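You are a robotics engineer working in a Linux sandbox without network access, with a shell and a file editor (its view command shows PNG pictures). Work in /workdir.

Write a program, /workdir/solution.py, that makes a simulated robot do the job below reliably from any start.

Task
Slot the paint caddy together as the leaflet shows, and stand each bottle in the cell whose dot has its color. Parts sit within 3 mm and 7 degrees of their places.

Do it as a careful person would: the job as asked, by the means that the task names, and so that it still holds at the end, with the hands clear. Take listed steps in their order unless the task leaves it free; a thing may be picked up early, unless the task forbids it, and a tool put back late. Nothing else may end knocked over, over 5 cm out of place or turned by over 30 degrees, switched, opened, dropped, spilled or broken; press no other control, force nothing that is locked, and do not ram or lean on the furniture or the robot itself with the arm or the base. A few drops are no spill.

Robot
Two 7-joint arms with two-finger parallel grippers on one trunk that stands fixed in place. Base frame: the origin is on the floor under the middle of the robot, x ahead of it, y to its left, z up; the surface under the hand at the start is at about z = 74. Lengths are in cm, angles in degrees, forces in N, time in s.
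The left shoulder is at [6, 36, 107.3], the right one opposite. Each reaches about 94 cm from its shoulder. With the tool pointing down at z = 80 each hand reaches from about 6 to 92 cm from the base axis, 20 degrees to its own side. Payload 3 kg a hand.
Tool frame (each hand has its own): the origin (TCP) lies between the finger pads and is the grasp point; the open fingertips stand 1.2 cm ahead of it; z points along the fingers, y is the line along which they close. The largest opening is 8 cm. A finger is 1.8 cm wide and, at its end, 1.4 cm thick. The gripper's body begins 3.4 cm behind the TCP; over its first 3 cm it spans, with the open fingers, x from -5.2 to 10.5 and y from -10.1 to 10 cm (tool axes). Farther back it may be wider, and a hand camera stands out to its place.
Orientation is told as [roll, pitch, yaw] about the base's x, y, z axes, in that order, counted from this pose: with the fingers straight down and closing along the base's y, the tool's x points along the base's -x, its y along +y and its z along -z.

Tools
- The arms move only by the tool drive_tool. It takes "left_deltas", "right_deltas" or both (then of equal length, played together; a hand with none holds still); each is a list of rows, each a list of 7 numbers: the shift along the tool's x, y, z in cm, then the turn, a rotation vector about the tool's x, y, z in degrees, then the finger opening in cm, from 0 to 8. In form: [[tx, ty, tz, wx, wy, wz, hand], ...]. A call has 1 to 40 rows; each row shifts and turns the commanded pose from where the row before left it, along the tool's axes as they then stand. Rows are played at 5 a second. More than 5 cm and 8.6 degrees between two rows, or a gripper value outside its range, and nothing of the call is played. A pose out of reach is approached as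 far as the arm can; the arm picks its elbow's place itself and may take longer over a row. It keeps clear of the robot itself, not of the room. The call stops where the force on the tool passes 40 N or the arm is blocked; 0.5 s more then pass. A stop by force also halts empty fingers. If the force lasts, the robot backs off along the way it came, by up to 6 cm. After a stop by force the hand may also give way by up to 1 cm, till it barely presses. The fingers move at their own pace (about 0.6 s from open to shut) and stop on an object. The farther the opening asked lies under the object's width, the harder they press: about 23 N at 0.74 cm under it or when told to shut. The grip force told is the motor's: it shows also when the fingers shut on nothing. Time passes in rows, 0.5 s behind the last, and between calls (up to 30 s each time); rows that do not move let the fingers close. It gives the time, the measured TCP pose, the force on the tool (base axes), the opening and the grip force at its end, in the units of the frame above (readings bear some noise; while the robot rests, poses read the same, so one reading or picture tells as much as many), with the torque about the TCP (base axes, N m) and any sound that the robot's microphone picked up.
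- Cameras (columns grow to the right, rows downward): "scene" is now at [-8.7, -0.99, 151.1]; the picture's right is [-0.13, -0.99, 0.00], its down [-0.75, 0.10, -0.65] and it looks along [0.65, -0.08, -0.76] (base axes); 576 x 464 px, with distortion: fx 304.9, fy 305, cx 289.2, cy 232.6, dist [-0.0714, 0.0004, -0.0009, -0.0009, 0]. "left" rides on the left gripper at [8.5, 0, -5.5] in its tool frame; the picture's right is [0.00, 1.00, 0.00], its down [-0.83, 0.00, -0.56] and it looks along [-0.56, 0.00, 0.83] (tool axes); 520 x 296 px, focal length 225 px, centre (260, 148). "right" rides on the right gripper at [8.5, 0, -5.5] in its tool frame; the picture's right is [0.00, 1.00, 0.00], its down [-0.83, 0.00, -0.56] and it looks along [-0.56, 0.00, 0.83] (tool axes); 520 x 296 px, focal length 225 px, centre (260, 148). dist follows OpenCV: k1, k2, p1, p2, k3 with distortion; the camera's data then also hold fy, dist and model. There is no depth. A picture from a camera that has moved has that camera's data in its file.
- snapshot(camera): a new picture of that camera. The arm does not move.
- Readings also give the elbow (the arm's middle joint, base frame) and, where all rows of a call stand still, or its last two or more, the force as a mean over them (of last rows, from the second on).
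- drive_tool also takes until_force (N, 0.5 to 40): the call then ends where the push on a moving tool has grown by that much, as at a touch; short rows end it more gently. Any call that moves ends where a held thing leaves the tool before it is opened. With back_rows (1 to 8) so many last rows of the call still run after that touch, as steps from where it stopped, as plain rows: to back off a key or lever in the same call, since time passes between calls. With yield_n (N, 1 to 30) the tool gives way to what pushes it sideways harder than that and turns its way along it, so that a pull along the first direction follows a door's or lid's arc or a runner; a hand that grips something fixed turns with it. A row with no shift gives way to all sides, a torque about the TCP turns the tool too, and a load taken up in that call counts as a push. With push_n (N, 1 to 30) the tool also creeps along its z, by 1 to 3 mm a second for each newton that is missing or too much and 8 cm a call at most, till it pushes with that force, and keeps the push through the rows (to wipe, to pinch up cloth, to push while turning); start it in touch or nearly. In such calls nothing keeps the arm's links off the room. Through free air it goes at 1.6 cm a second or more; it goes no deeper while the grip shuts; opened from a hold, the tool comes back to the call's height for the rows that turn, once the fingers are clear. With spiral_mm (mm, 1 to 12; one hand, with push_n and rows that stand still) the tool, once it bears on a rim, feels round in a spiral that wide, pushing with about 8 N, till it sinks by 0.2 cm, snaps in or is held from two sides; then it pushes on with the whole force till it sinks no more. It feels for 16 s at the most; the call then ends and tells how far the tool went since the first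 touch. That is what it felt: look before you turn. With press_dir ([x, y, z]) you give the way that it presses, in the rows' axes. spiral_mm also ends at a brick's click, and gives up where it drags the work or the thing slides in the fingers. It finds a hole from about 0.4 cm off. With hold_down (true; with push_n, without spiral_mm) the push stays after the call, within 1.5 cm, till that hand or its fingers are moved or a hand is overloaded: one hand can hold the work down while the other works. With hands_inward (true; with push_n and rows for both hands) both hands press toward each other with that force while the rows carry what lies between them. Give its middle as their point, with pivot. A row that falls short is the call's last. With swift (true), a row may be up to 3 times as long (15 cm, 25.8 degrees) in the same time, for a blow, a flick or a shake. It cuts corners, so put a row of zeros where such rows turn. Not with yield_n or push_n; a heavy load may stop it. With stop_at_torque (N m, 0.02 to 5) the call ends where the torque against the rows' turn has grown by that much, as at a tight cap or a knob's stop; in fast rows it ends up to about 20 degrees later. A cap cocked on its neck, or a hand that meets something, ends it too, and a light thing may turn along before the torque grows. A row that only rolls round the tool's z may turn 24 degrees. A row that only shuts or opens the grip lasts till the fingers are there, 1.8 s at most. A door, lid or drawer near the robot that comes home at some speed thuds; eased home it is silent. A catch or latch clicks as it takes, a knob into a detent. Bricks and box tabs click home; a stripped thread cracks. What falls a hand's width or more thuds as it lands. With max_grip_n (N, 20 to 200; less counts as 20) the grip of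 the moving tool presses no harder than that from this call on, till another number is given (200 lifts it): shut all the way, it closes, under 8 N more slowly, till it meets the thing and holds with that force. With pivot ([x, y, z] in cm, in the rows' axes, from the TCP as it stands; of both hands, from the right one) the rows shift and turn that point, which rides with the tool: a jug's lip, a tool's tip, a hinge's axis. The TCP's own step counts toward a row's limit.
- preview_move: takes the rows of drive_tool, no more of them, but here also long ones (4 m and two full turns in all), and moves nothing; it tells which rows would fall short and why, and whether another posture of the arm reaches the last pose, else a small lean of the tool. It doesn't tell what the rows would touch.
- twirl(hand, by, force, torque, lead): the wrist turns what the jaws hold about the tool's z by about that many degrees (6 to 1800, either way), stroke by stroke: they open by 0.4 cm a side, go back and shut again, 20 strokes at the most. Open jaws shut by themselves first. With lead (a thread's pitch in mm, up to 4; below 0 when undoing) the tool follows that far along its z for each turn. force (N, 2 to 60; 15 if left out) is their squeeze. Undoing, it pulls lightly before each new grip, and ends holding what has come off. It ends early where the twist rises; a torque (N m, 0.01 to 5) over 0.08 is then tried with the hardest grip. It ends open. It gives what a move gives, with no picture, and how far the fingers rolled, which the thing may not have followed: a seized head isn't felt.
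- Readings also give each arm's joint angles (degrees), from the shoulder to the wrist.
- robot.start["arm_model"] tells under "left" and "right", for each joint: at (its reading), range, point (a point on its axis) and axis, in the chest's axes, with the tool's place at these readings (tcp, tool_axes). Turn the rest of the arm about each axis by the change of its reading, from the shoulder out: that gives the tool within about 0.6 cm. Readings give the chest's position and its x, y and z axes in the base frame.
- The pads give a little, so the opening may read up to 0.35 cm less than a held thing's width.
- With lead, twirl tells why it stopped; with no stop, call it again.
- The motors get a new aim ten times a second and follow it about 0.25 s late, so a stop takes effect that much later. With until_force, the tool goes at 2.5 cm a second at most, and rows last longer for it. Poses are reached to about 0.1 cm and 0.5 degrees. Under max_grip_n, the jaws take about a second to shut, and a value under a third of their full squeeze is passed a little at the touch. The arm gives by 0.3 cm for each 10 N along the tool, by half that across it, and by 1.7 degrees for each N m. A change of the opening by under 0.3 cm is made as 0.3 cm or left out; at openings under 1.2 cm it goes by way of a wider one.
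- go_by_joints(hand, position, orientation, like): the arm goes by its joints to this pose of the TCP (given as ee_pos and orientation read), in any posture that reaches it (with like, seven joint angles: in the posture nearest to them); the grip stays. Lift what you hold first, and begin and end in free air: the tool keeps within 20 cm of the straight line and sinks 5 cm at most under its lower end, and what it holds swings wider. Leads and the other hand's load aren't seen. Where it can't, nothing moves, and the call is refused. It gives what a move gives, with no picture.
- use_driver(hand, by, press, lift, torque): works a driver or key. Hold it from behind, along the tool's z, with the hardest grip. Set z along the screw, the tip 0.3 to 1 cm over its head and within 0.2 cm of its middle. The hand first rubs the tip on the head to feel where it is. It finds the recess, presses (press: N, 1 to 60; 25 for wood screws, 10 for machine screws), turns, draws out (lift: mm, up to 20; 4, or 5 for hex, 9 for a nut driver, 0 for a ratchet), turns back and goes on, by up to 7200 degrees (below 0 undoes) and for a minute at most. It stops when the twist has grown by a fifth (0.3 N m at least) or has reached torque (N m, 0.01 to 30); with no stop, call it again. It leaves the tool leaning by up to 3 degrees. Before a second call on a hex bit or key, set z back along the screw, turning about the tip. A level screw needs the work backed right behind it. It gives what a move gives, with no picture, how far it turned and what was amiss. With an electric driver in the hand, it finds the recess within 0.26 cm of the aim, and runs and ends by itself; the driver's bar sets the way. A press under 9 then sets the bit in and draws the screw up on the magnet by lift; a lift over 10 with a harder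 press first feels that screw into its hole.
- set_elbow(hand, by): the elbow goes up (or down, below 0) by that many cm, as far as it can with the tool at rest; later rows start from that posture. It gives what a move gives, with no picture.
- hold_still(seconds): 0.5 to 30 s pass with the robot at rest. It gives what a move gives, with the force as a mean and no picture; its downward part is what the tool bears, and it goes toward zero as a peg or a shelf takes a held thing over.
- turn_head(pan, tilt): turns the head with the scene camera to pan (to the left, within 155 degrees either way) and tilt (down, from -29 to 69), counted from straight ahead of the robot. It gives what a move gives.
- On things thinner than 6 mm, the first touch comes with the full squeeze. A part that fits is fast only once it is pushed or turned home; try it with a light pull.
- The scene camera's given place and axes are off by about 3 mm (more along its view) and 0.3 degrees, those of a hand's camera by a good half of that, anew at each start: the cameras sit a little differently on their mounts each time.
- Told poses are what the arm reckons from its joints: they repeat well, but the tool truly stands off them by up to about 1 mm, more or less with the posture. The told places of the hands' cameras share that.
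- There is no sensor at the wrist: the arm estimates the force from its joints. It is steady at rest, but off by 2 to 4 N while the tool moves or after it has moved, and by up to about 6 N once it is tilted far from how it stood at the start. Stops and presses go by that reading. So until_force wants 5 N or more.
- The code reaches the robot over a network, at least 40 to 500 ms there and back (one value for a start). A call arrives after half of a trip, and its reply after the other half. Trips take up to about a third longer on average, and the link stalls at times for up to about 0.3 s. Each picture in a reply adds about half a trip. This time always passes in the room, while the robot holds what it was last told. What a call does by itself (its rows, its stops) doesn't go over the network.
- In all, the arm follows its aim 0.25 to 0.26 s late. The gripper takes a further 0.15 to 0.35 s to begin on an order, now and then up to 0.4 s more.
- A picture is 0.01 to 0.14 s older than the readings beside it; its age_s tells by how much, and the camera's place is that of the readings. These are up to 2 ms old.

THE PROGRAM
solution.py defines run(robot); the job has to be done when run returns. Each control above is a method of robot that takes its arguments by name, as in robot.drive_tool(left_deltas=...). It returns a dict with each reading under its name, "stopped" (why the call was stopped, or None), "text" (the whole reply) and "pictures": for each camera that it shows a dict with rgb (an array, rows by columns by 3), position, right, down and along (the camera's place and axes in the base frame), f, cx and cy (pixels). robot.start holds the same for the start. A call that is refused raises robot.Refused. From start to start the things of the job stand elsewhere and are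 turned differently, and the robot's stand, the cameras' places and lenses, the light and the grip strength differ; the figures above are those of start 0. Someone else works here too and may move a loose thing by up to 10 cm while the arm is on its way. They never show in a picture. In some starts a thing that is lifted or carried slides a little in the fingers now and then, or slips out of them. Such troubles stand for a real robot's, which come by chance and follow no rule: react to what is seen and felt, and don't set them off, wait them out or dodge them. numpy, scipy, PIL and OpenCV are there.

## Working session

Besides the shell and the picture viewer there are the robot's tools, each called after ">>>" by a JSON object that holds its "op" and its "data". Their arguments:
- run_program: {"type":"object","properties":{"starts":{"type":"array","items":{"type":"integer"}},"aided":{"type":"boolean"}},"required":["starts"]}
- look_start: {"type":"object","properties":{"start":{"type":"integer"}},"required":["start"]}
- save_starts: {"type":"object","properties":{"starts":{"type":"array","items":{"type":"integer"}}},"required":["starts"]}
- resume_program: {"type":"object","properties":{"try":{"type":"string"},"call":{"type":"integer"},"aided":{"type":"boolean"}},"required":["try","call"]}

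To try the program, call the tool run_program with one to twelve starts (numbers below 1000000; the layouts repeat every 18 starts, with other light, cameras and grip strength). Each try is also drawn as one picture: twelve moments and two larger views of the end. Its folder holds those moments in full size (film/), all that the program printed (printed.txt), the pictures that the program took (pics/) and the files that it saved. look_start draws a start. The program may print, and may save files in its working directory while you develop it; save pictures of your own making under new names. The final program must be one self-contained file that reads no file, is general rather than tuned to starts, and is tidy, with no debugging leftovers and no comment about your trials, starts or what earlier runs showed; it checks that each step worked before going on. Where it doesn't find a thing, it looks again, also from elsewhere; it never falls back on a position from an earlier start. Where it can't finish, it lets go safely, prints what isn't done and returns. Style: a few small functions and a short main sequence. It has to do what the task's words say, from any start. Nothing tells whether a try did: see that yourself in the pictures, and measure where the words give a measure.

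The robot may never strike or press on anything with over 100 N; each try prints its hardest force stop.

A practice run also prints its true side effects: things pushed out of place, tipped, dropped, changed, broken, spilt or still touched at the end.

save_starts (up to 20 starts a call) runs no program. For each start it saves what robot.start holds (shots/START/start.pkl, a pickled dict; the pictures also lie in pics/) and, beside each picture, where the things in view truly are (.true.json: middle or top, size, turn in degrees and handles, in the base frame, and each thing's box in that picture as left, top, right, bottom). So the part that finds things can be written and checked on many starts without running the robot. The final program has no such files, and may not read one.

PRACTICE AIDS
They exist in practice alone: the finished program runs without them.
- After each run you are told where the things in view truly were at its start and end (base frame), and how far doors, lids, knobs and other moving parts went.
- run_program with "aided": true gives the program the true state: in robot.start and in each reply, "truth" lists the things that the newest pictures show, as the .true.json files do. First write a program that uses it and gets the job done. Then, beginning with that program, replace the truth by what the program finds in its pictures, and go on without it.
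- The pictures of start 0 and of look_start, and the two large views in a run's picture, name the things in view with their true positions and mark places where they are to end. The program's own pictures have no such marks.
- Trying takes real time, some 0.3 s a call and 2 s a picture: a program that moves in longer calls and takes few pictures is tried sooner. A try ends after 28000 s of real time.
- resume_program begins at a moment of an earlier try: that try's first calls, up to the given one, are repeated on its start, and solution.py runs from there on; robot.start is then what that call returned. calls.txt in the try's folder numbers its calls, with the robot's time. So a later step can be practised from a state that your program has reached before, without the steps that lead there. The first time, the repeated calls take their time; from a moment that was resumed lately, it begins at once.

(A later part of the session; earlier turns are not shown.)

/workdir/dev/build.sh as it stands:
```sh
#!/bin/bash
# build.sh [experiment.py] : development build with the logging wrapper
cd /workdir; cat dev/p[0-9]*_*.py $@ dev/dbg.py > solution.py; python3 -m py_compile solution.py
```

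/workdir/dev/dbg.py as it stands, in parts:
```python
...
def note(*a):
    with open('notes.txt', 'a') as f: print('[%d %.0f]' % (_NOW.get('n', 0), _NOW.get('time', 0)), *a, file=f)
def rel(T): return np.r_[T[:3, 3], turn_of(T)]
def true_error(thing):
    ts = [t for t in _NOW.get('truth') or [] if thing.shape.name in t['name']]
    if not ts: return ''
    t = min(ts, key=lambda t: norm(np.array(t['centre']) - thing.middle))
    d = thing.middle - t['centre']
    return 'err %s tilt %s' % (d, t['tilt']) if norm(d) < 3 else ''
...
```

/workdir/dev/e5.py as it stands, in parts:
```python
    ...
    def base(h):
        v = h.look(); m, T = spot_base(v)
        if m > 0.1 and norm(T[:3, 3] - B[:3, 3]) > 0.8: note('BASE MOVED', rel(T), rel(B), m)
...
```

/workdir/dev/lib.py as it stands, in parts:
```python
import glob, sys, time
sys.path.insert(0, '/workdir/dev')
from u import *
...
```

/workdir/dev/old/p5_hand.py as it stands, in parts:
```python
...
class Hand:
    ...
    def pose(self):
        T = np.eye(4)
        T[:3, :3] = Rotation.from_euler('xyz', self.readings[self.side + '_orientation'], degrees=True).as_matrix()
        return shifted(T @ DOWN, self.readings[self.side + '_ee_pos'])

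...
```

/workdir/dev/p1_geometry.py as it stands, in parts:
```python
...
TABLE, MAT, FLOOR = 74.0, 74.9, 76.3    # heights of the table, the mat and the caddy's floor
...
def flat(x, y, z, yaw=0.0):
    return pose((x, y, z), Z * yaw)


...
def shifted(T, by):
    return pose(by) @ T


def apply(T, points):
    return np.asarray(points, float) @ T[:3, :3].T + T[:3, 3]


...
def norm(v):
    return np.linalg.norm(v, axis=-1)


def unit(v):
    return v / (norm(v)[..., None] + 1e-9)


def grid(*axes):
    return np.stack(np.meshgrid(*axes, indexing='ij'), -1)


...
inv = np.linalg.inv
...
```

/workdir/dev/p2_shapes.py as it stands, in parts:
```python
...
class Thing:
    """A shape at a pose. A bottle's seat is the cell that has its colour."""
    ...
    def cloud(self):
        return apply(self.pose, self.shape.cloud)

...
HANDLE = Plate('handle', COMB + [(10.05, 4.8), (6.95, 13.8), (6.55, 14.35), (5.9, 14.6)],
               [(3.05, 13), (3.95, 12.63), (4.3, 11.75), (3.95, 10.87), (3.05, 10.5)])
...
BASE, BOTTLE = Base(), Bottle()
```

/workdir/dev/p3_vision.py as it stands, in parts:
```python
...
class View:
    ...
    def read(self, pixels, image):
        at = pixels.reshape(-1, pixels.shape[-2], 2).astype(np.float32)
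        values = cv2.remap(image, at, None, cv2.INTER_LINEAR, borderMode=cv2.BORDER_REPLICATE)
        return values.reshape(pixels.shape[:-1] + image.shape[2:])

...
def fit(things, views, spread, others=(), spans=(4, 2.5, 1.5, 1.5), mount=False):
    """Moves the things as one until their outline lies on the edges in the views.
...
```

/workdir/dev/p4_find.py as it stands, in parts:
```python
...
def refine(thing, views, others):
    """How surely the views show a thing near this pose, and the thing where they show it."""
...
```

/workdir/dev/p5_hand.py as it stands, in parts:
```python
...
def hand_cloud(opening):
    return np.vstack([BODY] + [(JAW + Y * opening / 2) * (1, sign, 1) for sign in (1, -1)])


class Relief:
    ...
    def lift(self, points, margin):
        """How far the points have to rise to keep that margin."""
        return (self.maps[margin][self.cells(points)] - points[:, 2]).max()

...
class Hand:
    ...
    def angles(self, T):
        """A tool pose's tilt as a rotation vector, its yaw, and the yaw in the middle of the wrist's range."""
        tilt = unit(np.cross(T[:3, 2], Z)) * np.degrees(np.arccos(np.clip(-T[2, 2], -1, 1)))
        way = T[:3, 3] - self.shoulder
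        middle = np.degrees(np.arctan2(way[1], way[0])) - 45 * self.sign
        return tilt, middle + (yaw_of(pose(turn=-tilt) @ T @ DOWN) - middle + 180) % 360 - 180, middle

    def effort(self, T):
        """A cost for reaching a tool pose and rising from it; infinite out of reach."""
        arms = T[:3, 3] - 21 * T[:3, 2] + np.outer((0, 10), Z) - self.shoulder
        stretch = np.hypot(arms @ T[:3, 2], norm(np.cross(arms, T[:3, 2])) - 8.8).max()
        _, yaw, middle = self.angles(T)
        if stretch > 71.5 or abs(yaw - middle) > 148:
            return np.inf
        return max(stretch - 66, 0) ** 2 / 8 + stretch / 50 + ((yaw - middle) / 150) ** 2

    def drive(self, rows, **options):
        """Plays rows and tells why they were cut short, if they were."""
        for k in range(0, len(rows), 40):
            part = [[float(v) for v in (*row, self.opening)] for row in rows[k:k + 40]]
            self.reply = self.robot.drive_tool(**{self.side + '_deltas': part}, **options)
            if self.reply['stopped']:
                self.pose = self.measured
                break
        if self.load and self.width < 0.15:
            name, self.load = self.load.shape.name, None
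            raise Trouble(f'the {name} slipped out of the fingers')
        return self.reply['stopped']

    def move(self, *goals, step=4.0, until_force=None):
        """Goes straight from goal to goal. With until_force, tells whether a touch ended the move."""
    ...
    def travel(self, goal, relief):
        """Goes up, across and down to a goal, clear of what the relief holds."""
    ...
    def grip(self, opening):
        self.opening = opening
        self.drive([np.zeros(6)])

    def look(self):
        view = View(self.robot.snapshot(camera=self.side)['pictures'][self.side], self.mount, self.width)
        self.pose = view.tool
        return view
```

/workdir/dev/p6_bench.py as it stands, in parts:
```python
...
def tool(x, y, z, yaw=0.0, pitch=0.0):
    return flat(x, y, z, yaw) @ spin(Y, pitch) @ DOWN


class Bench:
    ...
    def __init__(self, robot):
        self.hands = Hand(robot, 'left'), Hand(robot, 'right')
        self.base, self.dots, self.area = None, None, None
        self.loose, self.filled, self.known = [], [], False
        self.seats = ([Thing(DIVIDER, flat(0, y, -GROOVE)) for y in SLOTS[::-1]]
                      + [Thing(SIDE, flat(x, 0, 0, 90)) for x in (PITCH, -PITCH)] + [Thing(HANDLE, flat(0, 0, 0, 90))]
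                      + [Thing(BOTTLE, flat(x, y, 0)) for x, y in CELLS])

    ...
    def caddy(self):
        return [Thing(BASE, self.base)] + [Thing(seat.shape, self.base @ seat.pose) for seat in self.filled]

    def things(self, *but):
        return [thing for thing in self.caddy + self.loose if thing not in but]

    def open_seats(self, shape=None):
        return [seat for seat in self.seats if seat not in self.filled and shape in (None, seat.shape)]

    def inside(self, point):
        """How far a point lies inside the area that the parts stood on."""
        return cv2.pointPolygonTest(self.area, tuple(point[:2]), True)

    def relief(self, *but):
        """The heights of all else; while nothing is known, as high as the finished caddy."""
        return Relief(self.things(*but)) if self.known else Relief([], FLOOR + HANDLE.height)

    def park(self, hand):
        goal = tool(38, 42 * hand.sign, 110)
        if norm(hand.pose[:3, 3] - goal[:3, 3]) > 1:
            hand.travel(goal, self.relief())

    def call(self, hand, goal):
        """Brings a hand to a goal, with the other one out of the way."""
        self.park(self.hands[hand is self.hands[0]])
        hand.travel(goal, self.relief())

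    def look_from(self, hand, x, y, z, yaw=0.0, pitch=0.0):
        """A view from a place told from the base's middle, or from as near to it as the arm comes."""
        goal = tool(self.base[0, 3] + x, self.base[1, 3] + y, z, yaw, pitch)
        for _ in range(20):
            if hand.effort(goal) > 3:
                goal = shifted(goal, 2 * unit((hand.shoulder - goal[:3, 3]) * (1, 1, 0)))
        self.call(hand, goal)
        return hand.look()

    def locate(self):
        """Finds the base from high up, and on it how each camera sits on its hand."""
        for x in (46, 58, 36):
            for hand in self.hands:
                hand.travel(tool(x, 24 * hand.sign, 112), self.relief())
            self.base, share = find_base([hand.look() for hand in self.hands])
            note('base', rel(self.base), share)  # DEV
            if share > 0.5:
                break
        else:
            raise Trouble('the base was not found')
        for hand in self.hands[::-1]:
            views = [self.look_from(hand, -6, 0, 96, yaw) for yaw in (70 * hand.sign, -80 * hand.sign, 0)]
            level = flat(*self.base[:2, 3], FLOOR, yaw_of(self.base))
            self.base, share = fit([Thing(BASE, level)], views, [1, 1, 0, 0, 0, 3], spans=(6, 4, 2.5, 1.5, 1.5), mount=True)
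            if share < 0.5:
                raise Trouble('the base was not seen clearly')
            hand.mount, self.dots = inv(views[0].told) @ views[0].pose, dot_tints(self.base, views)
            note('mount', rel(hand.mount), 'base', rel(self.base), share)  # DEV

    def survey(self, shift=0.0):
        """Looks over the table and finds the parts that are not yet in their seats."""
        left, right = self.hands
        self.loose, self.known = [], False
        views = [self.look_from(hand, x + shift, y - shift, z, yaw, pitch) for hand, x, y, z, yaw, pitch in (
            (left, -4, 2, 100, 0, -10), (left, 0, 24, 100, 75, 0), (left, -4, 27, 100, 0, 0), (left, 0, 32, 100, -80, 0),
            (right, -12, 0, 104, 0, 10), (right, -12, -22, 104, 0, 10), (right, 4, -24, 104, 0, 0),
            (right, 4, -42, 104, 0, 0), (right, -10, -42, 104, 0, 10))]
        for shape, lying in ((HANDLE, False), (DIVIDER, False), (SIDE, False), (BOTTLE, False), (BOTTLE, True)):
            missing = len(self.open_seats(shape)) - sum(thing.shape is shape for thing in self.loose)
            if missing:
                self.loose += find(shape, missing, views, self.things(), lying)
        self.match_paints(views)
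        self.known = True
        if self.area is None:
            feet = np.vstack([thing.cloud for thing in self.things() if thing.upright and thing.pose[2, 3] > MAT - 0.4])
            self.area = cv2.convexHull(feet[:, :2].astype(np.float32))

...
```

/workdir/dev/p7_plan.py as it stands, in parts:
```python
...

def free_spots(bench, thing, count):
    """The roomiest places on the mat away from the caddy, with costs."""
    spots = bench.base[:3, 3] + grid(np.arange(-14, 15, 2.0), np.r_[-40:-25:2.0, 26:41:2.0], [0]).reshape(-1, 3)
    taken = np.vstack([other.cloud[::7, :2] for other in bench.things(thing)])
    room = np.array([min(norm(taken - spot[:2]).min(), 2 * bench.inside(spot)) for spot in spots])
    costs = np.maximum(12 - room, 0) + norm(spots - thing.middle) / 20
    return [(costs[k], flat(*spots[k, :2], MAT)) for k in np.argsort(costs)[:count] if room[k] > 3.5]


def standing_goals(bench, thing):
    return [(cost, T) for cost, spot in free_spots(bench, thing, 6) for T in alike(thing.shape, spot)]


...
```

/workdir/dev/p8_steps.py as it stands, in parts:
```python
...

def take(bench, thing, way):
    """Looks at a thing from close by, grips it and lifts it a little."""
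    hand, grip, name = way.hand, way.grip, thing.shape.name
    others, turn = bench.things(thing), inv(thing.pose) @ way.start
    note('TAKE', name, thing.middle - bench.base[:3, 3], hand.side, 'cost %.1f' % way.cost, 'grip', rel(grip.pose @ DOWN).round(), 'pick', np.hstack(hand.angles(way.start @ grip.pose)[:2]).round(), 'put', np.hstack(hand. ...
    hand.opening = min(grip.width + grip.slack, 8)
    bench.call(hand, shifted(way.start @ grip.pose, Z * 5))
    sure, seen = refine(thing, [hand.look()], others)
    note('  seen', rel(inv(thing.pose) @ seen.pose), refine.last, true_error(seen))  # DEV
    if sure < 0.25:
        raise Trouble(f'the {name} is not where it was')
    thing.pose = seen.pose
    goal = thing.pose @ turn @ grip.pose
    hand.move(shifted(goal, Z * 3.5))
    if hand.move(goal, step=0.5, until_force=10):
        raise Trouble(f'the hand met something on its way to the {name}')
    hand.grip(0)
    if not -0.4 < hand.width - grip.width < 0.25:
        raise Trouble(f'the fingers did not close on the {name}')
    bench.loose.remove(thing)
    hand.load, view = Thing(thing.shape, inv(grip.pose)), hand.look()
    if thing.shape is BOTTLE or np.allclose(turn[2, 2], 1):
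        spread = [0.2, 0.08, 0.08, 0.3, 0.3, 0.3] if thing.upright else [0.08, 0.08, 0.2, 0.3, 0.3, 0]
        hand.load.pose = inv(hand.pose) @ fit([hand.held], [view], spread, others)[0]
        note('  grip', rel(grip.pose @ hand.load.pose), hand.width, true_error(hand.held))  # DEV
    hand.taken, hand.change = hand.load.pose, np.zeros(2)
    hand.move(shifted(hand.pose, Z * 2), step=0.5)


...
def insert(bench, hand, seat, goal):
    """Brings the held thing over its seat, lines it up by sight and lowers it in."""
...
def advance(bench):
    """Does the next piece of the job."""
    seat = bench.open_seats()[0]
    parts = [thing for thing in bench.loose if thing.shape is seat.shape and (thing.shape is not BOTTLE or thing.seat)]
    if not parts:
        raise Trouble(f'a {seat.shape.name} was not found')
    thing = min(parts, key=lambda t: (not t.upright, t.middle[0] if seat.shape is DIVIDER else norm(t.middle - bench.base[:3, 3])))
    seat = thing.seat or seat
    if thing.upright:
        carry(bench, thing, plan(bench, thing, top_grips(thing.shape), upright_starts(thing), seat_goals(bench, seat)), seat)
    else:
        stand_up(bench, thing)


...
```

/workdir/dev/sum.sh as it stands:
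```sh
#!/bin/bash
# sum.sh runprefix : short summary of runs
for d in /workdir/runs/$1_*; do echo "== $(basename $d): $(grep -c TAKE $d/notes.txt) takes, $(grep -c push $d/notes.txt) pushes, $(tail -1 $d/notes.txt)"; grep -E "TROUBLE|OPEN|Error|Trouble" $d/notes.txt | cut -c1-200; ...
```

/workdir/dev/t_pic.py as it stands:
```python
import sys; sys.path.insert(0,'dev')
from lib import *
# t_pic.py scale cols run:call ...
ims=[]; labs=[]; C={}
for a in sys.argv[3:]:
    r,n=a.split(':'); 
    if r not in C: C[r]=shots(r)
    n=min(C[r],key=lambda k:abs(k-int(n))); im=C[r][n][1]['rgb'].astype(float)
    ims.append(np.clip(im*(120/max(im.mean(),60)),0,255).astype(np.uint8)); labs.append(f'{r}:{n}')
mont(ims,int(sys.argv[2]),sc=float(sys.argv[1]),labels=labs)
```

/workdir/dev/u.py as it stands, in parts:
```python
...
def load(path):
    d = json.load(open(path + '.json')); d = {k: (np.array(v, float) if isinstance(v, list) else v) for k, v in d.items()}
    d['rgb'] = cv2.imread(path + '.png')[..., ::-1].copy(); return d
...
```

```bash
cd /workdir; python3 - <<'E'
def sub(f,*pairs):
    s=open(f).read()
    for a,b in pairs:
        assert a in s,(f,a)
        s=s.replace(a,b)
    open(f,'w').write(s)
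open('dev/ed.py','w').write('''def sub(f,*pairs):
    f='/workdir/dev/'+f; s=open(f).read()
    for a,b in pairs:
        assert a in s,(f,a)
        s=s.replace(a,b)
    open(f,'w').write(s)
def cut(f,a,b,new):
    """replace from the start of a up to the start of b (or the end)"""
    f='/workdir/dev/'+f; s=open(f).read(); i=s.index(a); j=s.index(b,i) if b else len(s)
    open(f,'w').write(s[:i]+new+s[j:])
''')
E
python3 - <<'E'
import sys; sys.path.insert(0,'/workdir/dev')
from ed import *
cut('p5_hand.py','    def effort(','    def drive(','''    def stretch(self, T):
        """How far the wrist is from the shoulder at a tool pose, or on rising from it."""
        arms = T[:3, 3] - 21 * T[:3, 2] + np.outer((0, 10), Z) - self.shoulder
        return np.hypot(arms @ T[:3, 2], norm(np.cross(arms, T[:3, 2])) - 8.8).max()

    def effort(self, T):
        """A cost for reaching a tool pose; infinite out of reach."""
        stretch, (_, yaw, middle) = self.stretch(T), self.angles(T)
        if not 30 < stretch < 71.5 or abs(yaw - middle) > 148:
            return np.inf
        return max(stretch - 66, 0) ** 2 / 8 + stretch / 50 + ((yaw - middle) / 150) ** 2

''')
cut('p6_bench.py','    def look_from(','    def locate(','''    def look_from(self, hand, x, y, z, yaw=0.0, pitch=0.0):
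        """A view from a place told from the base's middle, or from as near to it as the arm comes."""
        goal = tool(self.base[0, 3] + x, self.base[1, 3] + y, z, 0, pitch)
        middle = hand.angles(goal)[2]
        goal = tool(*goal[:3, 3], np.clip(yaw, middle - 140, middle + 140), pitch)
        while hand.stretch(goal) > 69:
            goal = shifted(goal, unit(hand.shoulder - goal[:3, 3]) * (1, 1, 0))
        self.call(hand, goal)
        return hand.look()

''')
sub('p6_bench.py',('''        """How far a point lies inside the area that the parts stood on."""
        return cv2.pointPolygonTest(self.area, tuple(point[:2]), True)''','''        """How far a point lies inside the rectangle that the parts on the mat took up at first."""
        return np.min(np.minimum(point[..., :2] - self.area[0], self.area[1] - point[..., :2]), -1)'''),
("self.area = cv2.convexHull(feet[:, :2].astype(np.float32))","self.area = feet[:, :2].min(0), feet[:, :2].max(0)"),
("tool(38, 42 * hand.sign, 110)","tool(46, 44 * hand.sign, 106)"))
cut('p7_plan.py','def free_spots','def standing_goals','''def free_spots(bench, thing, count):
    """The roomiest places on the mat, with costs. While plates are missing, the hands need room round the caddy."""
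    offsets = grid(np.arange(-16, 17, 2.0), np.arange(-40, 41, 2.0), [0]).reshape(-1, 3)
    spots = bench.base[:3, 3] + offsets[np.abs(offsets[:, 1]) > (23 if bench.open_seats(HANDLE) else 17)]
    spots = spots[(bench.inside(spots) > 1) & (norm(spots - bench.racks[:, None]).min(0) > 5)]
    room = norm(np.vstack([other.cloud[::7] for other in bench.things(thing)])[:, None, :2] - spots[:, :2]).min(0)
    costs = np.maximum(12 - room, 0) + np.maximum(7 - bench.inside(spots), 0) / 2 + norm(spots - thing.middle) / 20
    return [(costs[k], flat(*spots[k, :2], MAT)) for k in np.argsort(costs)[:count] if room[k] > 4]


''')
sub('p6_bench.py',("self.base, self.dots, self.area = None, None, None","self.base, self.dots, self.area, self.racks = None, None, None, None"),
("            self.area = feet[:, :2].min(0), feet[:, :2].max(0)\n","            self.area = feet[:, :2].min(0), feet[:, :2].max(0)\n            self.racks = np.vstack([thing.cloud[::20] for thing in self.loose if thing.shape is not BOTTLE])\n"))
cut('p8_steps.py',"    bench.call(hand, shifted(way.start","    note('  seen'",'''    bench.call(hand, lookout(bench, thing, way))
    sure, seen = refine(thing, [hand.look()], others)
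''')
cut('p8_steps.py',"    hand.move(shifted(goal, Z * 3.5))","    if hand.move(goal","    hand.travel(shifted(goal, Z * 3.7), bench.relief())\n")
cut('p8_steps.py',"    hand.load, view =","    hand.taken,",'''    view, held = hand.look(), inv(grip.pose)
    hand.load = Thing(thing.shape, shifted(held, (inv(hand.pose) @ thing.pose @ turn - held)[:3, 3] * (1, 0, 1)))
    hand.load.pose = inv(hand.pose) @ fit([hand.held], [view], [0.05, 0.05, 0.05, 0.3, 0.2, 0.3], others, spans=(2, 1.5))[0]
    note('  grip', rel(grip.pose @ hand.load.pose), hand.width, true_error(hand.held))  # DEV
''')
sub('p8_steps.py',('def take(','''def lookout(bench, thing, way):
    """A tool pose near the grip from which the camera sees the thing's face, not just its edge."""
    above = shifted(way.start @ way.grip.pose, Z * 6)
    if thing.shape is BOTTLE:
        return above
    choices = [above @ pose(Y * sign * (3 + thing.shape.height / 3)) for sign in (1, -1)]
    best = min(choices, key=lambda T: way.hand.stretch(T) + 0.3 * norm(T[:2, 3] - bench.base[:2, 3]))
    return shifted(best, Z * max(0, bench.relief().lift(apply(best, hand_cloud(way.hand.opening)), 1.6)))


def take('''),
('''    seat = bench.open_seats()[0]
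    parts''','''    seat = ([s for s in bench.open_seats() if any(t.shape is s.shape for t in bench.loose)] + bench.open_seats())[0]  # DEV
    parts'''))
E
dev/build.sh
```

```text
(no output)
```

>>> {"op": "run_program", "data": {"starts": [0,2,7,23], "aided": true}}

```text
start 0: the program did not end by itself; ended at 51932 s after 34604 calls; force stops 0; side effects: caddy blue is still touched; picture: runs/013_start0/film.png
truly, at the start (base frame, cm): short caddy divider middle [46.7, 18.5, 77.7], turned 0.0 degrees; short caddy divider middle [61.7, 18.5, 77.7], turned 0.0 degrees; short caddy divider middle [46.7, 23.0, 77.7], turned 0.0 degrees; short caddy divider middle [61.7, 23.0, 77.7], turned 0.0 degrees; short caddy divider middle [46.7, 27.5, 77.7], turned 0.0 degrees; short caddy divider middle [61.7, 27.5, 77.7], turned 0.0 degrees; long caddy side middle [54.9, 32.0, 77.3], turned 0.0 degrees; long caddy side middle [54.9, 36.5, 77.3], turned 0.0 degrees; caddy handle panel middle [67.4, -3.0, 82.2], turned -90.0 degrees; sealed red acrylic bottle middle [42.7, -32.4, 79.9], turned 81.0 degrees; sealed orange acrylic bottle middle [44.4, -19.0, 79.9], turned -86.0 degrees; sealed yellow acrylic bottle middle [45.8, -46.1, 79.0], turned -1.0 degrees; sealed green acrylic bottle middle [62.1, -45.3, 79.0], turned -7.0 degrees; sealed teal acrylic bottle middle [38.3, -39.6, 79.9], turned 95.0 degrees; sealed blue acrylic bottle middle [77.8, -32.7, 75.7], turned -91.0 degrees; sealed purple acrylic bottle middle [64.3, -32.0, 79.9], turned 13.0 degrees
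truly, at the end (base frame, cm): short caddy divider middle [54.6, -6.5, 78.3], turned 0.0 degrees; short caddy divider middle [54.6, 2.3, 78.3], turned 0.0 degrees; short caddy divider middle [54.6, -10.9, 78.3], turned 0.0 degrees; short caddy divider middle [54.7, 6.7, 78.3], turned 0.0 degrees; short caddy divider middle [54.6, -2.1, 78.3], turned 180.0 degrees; short caddy divider middle [54.7, 11.1, 78.3], turned 0.0 degrees; long caddy side middle [59.0, 0.1, 78.7], turned -90.0 degrees; long caddy side middle [50.2, 0.1, 78.7], turned -90.0 degrees; caddy handle panel middle [54.6, 0.1, 83.6], turned -90.0 degrees; sealed red acrylic bottle middle [52.4, 8.9, 81.3], turned 170.0 degrees; sealed orange acrylic bottle middle [52.5, 4.5, 81.3], turned 3.0 degrees; sealed yellow acrylic bottle middle [52.6, 0.0, 81.3], turned -61.0 degrees; sealed green acrylic bottle middle [52.5, -4.4, 81.3], turned -38.0 degrees; sealed teal acrylic bottle middle [52.3, -8.7, 81.3], turned -85.0 degrees; sealed blue acrylic bottle middle [60.6, -33.9, 79.6], turned -29.0 degrees; sealed purple acrylic bottle middle [56.9, 4.5, 81.3], turned -47.0 degrees

start 2: the program ran to its end; ended at 351 s after 186 calls; force stops 0; side effects: caddy side0 is still touched; picture: runs/013_start2/film.png
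truly, at the start (base frame, cm): short caddy divider middle [51.7, 13.5, 77.7], turned 0.0 degrees; short caddy divider middle [66.7, 13.5, 77.7], turned 0.0 degrees; short caddy divider middle [51.7, 18.0, 77.7], turned 0.0 degrees; short caddy divider middle [66.7, 18.0, 77.7], turned 0.0 degrees; short caddy divider middle [51.7, 22.5, 77.7], turned 0.0 degrees; short caddy divider middle [66.7, 22.5, 77.7], turned 0.0 degrees; long caddy side middle [59.9, 27.0, 77.3], turned 0.0 degrees; long caddy side middle [59.9, 31.5, 77.3], turned 0.0 degrees; caddy handle panel middle [72.4, -8.0, 82.2], turned -90.0 degrees; sealed red acrylic bottle middle [43.2, -3.7, 79.9], turned 123.0 degrees; sealed orange acrylic bottle middle [53.2, -23.9, 79.9], turned 124.0 degrees; sealed yellow acrylic bottle middle [58.0, -52.4, 79.0], turned 38.0 degrees; sealed green acrylic bottle middle [62.0, -52.6, 75.7], turned 180.0 degrees; sealed teal acrylic bottle middle [81.1, -33.5, 75.7], turned 90.0 degrees; sealed blue acrylic bottle middle [48.5, -10.9, 79.9], turned 11.0 degrees; sealed purple acrylic bottle middle [47.6, -31.2, 79.9], turned 85.0 degrees
truly, at the end (base frame, cm): short caddy divider middle [59.4, -7.2, 78.3], turned 180.0 degrees; short caddy divider middle [59.5, 1.5, 78.3], turned 0.0 degrees; short caddy divider middle [59.4, -16.0, 78.3], turned 180.0 degrees; short caddy divider middle [59.5, -2.8, 78.3], turned 0.0 degrees; short caddy divider middle [59.4, -11.6, 78.3], turned 180.0 degrees; short caddy divider middle [59.4, 5.9, 78.3], turned 0.0 degrees; long caddy side middle [63.7, -5.1, 83.9], turned -90.0 degrees; long caddy side middle [59.9, 31.5, 77.3], turned 0.0 degrees; caddy handle panel middle [72.4, -8.0, 82.2], turned -90.0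 degrees; sealed red acrylic bottle middle [43.2, -3.7, 79.9], turned 123.0 degrees; sealed orange acrylic bottle middle [53.2, -23.9, 79.9], turned 124.0 degrees; sealed yellow acrylic bottle middle [58.0, -52.4, 79.0], turned 38.0 degrees; sealed green acrylic bottle middle [62.0, -52.6, 75.7], turned 180.0 degrees; sealed teal acrylic bottle middle [81.1, -33.5, 75.7], turned 90.0 degrees; sealed blue acrylic bottle middle [48.5, -10.9, 79.9], turned 11.0 degrees; sealed purple acrylic bottle middle [47.6, -31.2, 79.9], turned 85.0 degrees

start 7: the program ran to its end; ended at 11511 s after 7622 calls; force stops 0; side effects: none; picture: runs/013_start7/film.png
truly, at the start (base frame, cm): short caddy divider middle [66.7, 13.5, 77.7], turned 0.0 degrees; short caddy divider middle [81.7, 13.5, 77.7], turned 0.0 degrees; short caddy divider middle [66.7, 18.0, 77.7], turned 0.0 degrees; short caddy divider middle [81.7, 18.0, 77.7], turned 0.0 degrees; short caddy divider middle [66.7, 22.5, 77.7], turned 0.0 degrees; short caddy divider middle [81.7, 22.5, 77.7], turned 0.0 degrees; long caddy side middle [74.9, 27.0, 77.3], turned 0.0 degrees; long caddy side middle [74.9, 31.5, 77.3], turned 0.0 degrees; caddy handle panel middle [87.4, -8.0, 82.2], turned -90.0 degrees; sealed red acrylic bottle middle [58.5, -1.2, 79.9], turned -16.0 degrees; sealed orange acrylic bottle middle [69.1, -29.3, 79.9], turned 126.0 degrees; sealed yellow acrylic bottle middle [76.1, -52.1, 75.7], turned -177.0 degrees; sealed green acrylic bottle middle [65.8, -43.5, 79.9], turned 86.0 degrees; sealed teal acrylic bottle middle [87.9, -26.5, 79.9], turned -11.0 degrees; sealed blue acrylic bottle middle [63.9, -16.0, 79.9], turned -163.0 degrees; sealed purple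 acrylic bottle middle [80.8, -22.7, 79.9], turned -58.0 degrees
truly, at the end (base frame, cm): short caddy divider middle [74.4, -16.0, 78.3], turned -180.0 degrees; short caddy divider middle [74.5, -2.8, 78.3], turned 0.0 degrees; short caddy divider middle [74.4, -11.6, 78.3], turned -180.0 degrees; short caddy divider middle [74.4, 1.6, 78.3], turned 0.0 degrees; short caddy divider middle [74.4, -7.2, 78.3], turned 0.0 degrees; short caddy divider middle [74.4, 6.0, 78.3], turned 0.0 degrees; long caddy side middle [78.9, -5.0, 78.7], turned -90.0 degrees; long caddy side middle [70.0, -5.0, 78.7], turned -90.0 degrees; caddy handle panel middle [74.5, -5.0, 83.6], turned -90.0 degrees; sealed red acrylic bottle middle [72.3, 3.7, 81.3], turned 14.0 degrees; sealed orange acrylic bottle middle [72.4, -0.6, 81.3], turned 95.0 degrees; sealed yellow acrylic bottle middle [70.4, -36.9, 76.6], turned 151.0 degrees; sealed green acrylic bottle middle [72.3, -9.4, 81.3], turned 56.0 degrees; sealed teal acrylic bottle middle [72.3, -13.7, 81.3], turned -11.0 degrees; sealed blue acrylic bottle middle [76.7, 3.9, 81.3], turned 167.0 degrees; sealed purple acrylic bottle middle [76.7, -0.6, 81.3], turned -119.0 degrees

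start 23: the program ran to its end; ended at 488 s after 242 calls; force stops 0; side effects: none; picture: runs/013_start23/film.png
truly, at the start (base frame, cm): short caddy divider middle [51.7, 18.5, 77.7], turned 0.0 degrees; short caddy divider middle [66.7, 18.5, 77.7], turned 0.0 degrees; short caddy divider middle [51.7, 23.0, 77.7], turned 0.0 degrees; short caddy divider middle [66.7, 23.0, 77.7], turned 0.0 degrees; short caddy divider middle [51.7, 27.5, 77.7], turned 0.0 degrees; short caddy divider middle [66.7, 27.5, 77.7], turned 0.0 degrees; long caddy side middle [59.9, 32.0, 77.3], turned 0.0 degrees; long caddy side middle [59.9, 36.5, 77.3], turned 0.0 degrees; caddy handle panel middle [72.4, -3.0, 82.2], turned -90.0 degrees; sealed red acrylic bottle middle [45.5, -25.4, 79.9], turned -124.0 degrees; sealed orange acrylic bottle middle [49.4, -19.0, 79.9], turned -86.0 degrees; sealed yellow acrylic bottle middle [59.1, -47.0, 75.7], turned 0.0 degrees; sealed green acrylic bottle middle [46.1, -34.9, 79.9], turned 113.0 degrees; sealed teal acrylic bottle middle [63.7, -27.2, 79.9], turned 139.0 degrees; sealed blue acrylic bottle middle [47.2, -10.2, 79.9], turned -174.0 degrees; sealed purple acrylic bottle middle [70.2, -22.6, 79.9], turned 138.0 degrees
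truly, at the end (base frame, cm): short caddy divider middle [59.5, -11.1, 78.3], turned 0.0 degrees; short caddy divider middle [59.5, 2.2, 78.3], turned 0.0 degrees; short caddy divider middle [59.5, -2.2, 78.3], turned 0.0 degrees; short caddy divider middle [59.5, 6.6, 78.3], turned 0.0 degrees; short caddy divider middle [59.5, -6.6, 78.3], turned 180.0 degrees; short caddy divider middle [59.5, 10.9, 78.3], turned 0.0 degrees; long caddy side middle [54.3, 27.6, 76.6], turned -3.0 degrees; long caddy side middle [59.6, 36.5, 77.3], turned 0.0 degrees; caddy handle panel middle [72.4, -3.0, 82.2], turned -90.0 degrees; sealed red acrylic bottle middle [45.5, -25.4, 79.9], turned -124.0 degrees; sealed orange acrylic bottle middle [49.4, -19.0, 79.9], turned -86.0 degrees; sealed yellow acrylic bottle middle [59.1, -47.0, 75.7], turned 0.0 degrees; sealed green acrylic bottle middle [46.1, -34.9, 79.9], turned 113.0 degrees; sealed teal acrylic bottle middle [63.7, -27.2, 79.9], turned 139.0 degrees; sealed blue acrylic bottle middle [47.2, -10.2, 79.9], turned -174.0 degrees; sealed purple acrylic bottle middle [70.2, -22.6, 79.9], turned 138.0 degrees
```

```bash
cd /workdir; dev/sum.sh 013
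```

```text
== 013_start0: 2656 takes, 19 pushes, [34602 51928]   grip [0.   0.01 0.01 0.04 0.01 0.  ] 3.33 err [-0.04 -0.08  0.03] tilt 90
== 013_start2: 8 takes, 12 pushes, [186 350] wall 247 cpu 27
[186 350] TROUBLE the side does not go into its place
== 013_start23: 10 takes, 8 pushes, [242 488] wall 309 cpu 76
[161 288] TROUBLE the side slipped out of the fingers
[189 357] TROUBLE the fingers did not close on the side
[219 429] TROUBLE the side slipped out of the fingers
[242 488] OPEN 13
== 013_start7: 576 takes, 20 pushes, [7622 11511] wall 6491 cpu 365
[793 1329] TROUBLE the bottle is not where it was
[2611 4038] TROUBLE the bottle is not where it was
[7599 11456] TROUBLE the right hand was stopped on its way
[7622 11511] OPEN 1
```

```bash
cd /workdir
du -sh runs/013_*; grep -n TAKE runs/013_start0/notes.txt | sed -n 18,23p | cut -c1-200; grep -n TAKE runs/013_start7/notes.txt | sed -n 8,25p | cut -c1-200; grep -E "push" runs/013_start7/notes.txt | cut -c1-90
```

```text
1.7G	runs/013_start0
30M	runs/013_start2
39M	runs/013_start23
789M	runs/013_start7
151:[300 585] TAKE bottle [ -8.65 -46.2    2.57] right cost 5.8 grip [  0.   0.   9.   0. -12.   0.] pick [10. -6.  0. 60.] put [  0. -12.   0.  -0.] 78.4
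159:[315 616] TAKE bottle [ 23.21 -32.73  -0.57] right cost 5.2 grip [  0.   0.   4.  -0. -90.  -0.] pick [-0. -0.  0. -2.] put [ 0. -0.  0. 60.] 76.6
163:[328 639] TAKE bottle [  6.   -34.     0.25] right cost 4.4 grip [  0.   0.   4.  -0. -90.  -0.] pick [ 0. -0.  0. 60.] put [ 0. -0.  0. 60.] 76.6
167:[341 658] TAKE bottle [  6.   -34.     0.25] right cost 4.4 grip [  0.   0.   4.  -0. -90.  -0.] pick [ 0. -0.  0. 60.] put [ 0. -0.  0. 60.] 76.6
171:[354 678] TAKE bottle [  6.   -34.     0.25] right cost 4.4 grip [  0.   0.   4.  -0. -90.  -0.] pick [ 0. -0.  0. 60.] put [ 0. -0.  0. 60.] 76.6
175:[367 697] TAKE bottle [  6.   -34.     0.25] right cost 4.4 grip [  0.   0.   4.  -0. -90.  -0.] pick [ 0. -0.  0. 60.] put [ 0. -0.  0. 60.] 76.6
71:[149 297] TAKE side [ 0.53 36.42  0.93] left cost 3.9 grip [ 0.  0.  4.  0. -0.  0.] pick [-0. -0.  0. -0.] put [ -0.   0.   0. -90.] 76.4
79:[164 324] TAKE handle [12.84 -3.03  5.96] right cost 18.6 grip [ -4.   0.  14.   0. -24.   0.] pick [24. -9.  0. 92.] put [24.  0. -0. 90.] 76.4
92:[186 367] TAKE bottle [-10.5  -11.01   3.53] right cost 7.5 grip [  0.   0.   9.   0. -12.   0.] pick [10. -6.  0. 60.] put [  6. -10.   0.  30.] 77.7
100:[201 393] TAKE bottle [-15.79   3.84   3.41] left cost 4.2 grip [  0.   0.   9.   0. -12.   0.] pick [-10.  -6.   0. -60.] put [ -6. -10.   0. -30.] 77.1
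108:[217 426] TAKE bottle [ -4.05 -16.64   3.56] right cost 7.6 grip [ 0.  0.  9.  0. -0.  0.] pick [ 0.  0. -0. 60.] put [-0.  0.  0. -0.] 78.5
116:[233 459] TAKE bottle [  6.33 -17.8    3.63] right cost 11.1 grip [ 0.  0.  9.  0. -0.  0.] pick [-0. -0.  0. 60.] put [-0.  0.  0. -0.] 78.4
124:[248 486] TAKE bottle [-16.02 -16.86   3.51] right cost 8.5 grip [ 0.  0.  9.  0. -0.  0.] pick [-0. -0.  0. 60.] put [-0.  0.  0. -0.] 78.4
132:[263 512] TAKE bottle [ -5.26 -24.33   3.55] right cost 6.1 grip [ 0.  0.  9.  0. -0.  0.] pick [-0.  0.  0. 30.] put [-0.  0.  0. -0.] 78.5
140:[278 538] TAKE bottle [ 13.4  -21.59   3.67] right cost 5.2 grip [  0.   0.   9.   0. -24.   0.] pick [ 12. -21.   0.  30.] put [ 12. -21.   0.  30.] 77.0
148:[293 565] TAKE bottle [-11.58 -24.49   3.5 ] right cost 5.8 grip [ 0.  0.  9.  0. -0.  0.] pick [ 0.  0. -0. 60.] put [  0.   0.  -0. 150.] 78.4
156:[308 592] TAKE bottle [ -8.68 -38.53   3.51] right cost 6.2 grip [  0.   0.   9.   0. -12.   0.] pick [  6. -10.   0.  30.] put [ -0. -12.   0.  -0.] 78.5
164:[323 621] TAKE bottle [  1.68 -46.89  -0.33] right cost 6.1 grip [   0.    0.    4.  127.   -0. -127.] pick [-0. -0.  0. 93.] put [  0.   0.  -0. -30.] 76.6
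168:[336 646] TAKE bottle [ -2.  -32.    0.3] right cost 5.6 grip [  0.   0.   4.  -0. -90.  -0.] pick [  0.   0.  -0. 150.] put [ 0. -0.  0. 60.] 76.6
172:[349 673] TAKE bottle [ -4.  -32.    0.3] right cost 5.0 grip [  0.   0.   4.  -0. -90.  -0.] pick [ 0. -0.  0. 60.] put [ 0. -0.  0. 60.] 76.6
176:[362 692] TAKE bottle [ -4.  -32.    0.3] right cost 5.0 grip [  0.   0.   4.  -0. -90.  -0.] pick [ 0. -0.  0. 60.] put [ 0. -0.  0. 60.] 76.6
180:[375 711] TAKE bottle [ -4.  -32.    0.3] right cost 5.0 grip [  0.   0.   4.  -0. -90.  -0.] pick [ 0. -0.  0. 60.] put [ 0. -0.  0. 60.] 76.6
184:[388 730] TAKE bottle [ -4.  -32.    0.3] right cost 5.0 grip [  0.   0.   4.  -0. -90.  -0.] pick [ 0. -0.  0. 60.] put [ 0. -0.  0. 60.] 76.6
188:[401 750] TAKE bottle [ -4.  -32.    0.3] right cost 5.0 grip [  0.   0.   4.  -0. -90.  -0.] pick [ 0. -0.  0. 60.] put [ 0. -0.  0. 60.] 76.6
[50 129]   push [0 0 0] False left -0.30 [-1.4, -1.6, 5.4]
[65 160]   push [0 0 0] True left 0.05 [-0.2, -1.1, 1.8]
[81 190]   push [0 0 0] False left -0.30 [-1.6, 0.3, 3.6]
[96 214]   push [0 0 0] False left -0.30 [-0.9, -0.1, 3.8]
[111 236]   push [0 0 0] False left -0.30 [-0.4, 0.5, 2.7]
[126 259]   push [0 0 0] True left 0.73 [-0.4, 0.0, -1.8]
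[132 265]   push [0 0 0] True left -0.05 [-0.7, -0.1, -0.8]
[147 293]   push [0 0 0] False left -0.30 [-1.2, 2.0, 3.8]
[162 321]   push [0 0 0] False left -0.30 [0.1, 0.0, 2.0]
[178 354]   push [0 0 0] True left 1.05 [1.5, -0.5, 0.0]
[184 364]   push [0 0 0] False left -0.30 [1.0, -0.7, 0.9]
[199 390]   push [0 0 0] False left 0.00 [-1.1, 0.7, 0.7]
[215 423]   push [0 0 0] False left 0.00 [-0.3, -0.4, -1.6]
[231 456]   push [0 0 0] False left 0.00 [-2.0, -0.8, 0.4]
[246 483]   push [0 0 0] False left 0.00 [-0.1, -2.3, -0.1]
[261 509]   push [0 0 0] False left 0.00 [-0.5, -1.2, 1.2]
[276 536]   push [0 0 0] False left 0.00 [-0.6, 0.2, 1.3]
[291 562]   push [0 0 0] False left 0.00 [-0.6, 0.2, -0.4]
[306 589]   push [0 0 0] False left 0.00 [0.0, -0.3, 0.2]
[321 618]   push [0 0 0] False left 0.00 [-0.2, -0.6, -0.4]
```

```bash
cd /workdir && ls && ls dev && wc -l dev/*.py && du -sh runs/* | sort -h | tail -8
```

```text
__pycache__
dev
pics
runs
shots
solution.py
start0
v
base.py
build.sh
dbg.py
e1.py
e2.py
e3.py
e4.py
e5.py
e6.py
e7.py
e8.py
ed.py
lib.py
mont.py
mounts.pkl
old
p1_geometry.py
p2_shapes.py
p3_vision.py
p4_find.py
p5_hand.py
p6_bench.py
p7_plan.py
p8_steps.py
sum.sh
t_find.py
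t_pic.py
t_ring.py
t_track.py
u.py
   42 dev/base.py
   43 dev/dbg.py
   23 dev/e1.py
   24 dev/e2.py
   25 dev/e3.py
   49 dev/e4.py
   43 dev/e5.py
   48 dev/e6.py
   22 dev/e7.py
   12 dev/e8.py
   10 dev/ed.py
   28 dev/lib.py
    9 dev/mont.py
  106 dev/p1_geometry.py
  154 dev/p2_shapes.py
  137 dev/p3_vision.py
  123 dev/p4_find.py
  134 dev/p5_hand.py
  115 dev/p6_bench.py
   94 dev/p7_plan.py
  170 dev/p8_steps.py
   22 dev/t_find.py
   10 dev/t_pic.py
   17 dev/t_ring.py
   10 dev/t_track.py
   40 dev/u.py
 1510 total
43M	runs/007_start31
44M	runs/007_start27
44M	runs/007_start32
45M	runs/007_start24
47M	runs/007_start18
49M	runs/008_start0
789M	runs/013_start7
1.7G	runs/013_start0
```

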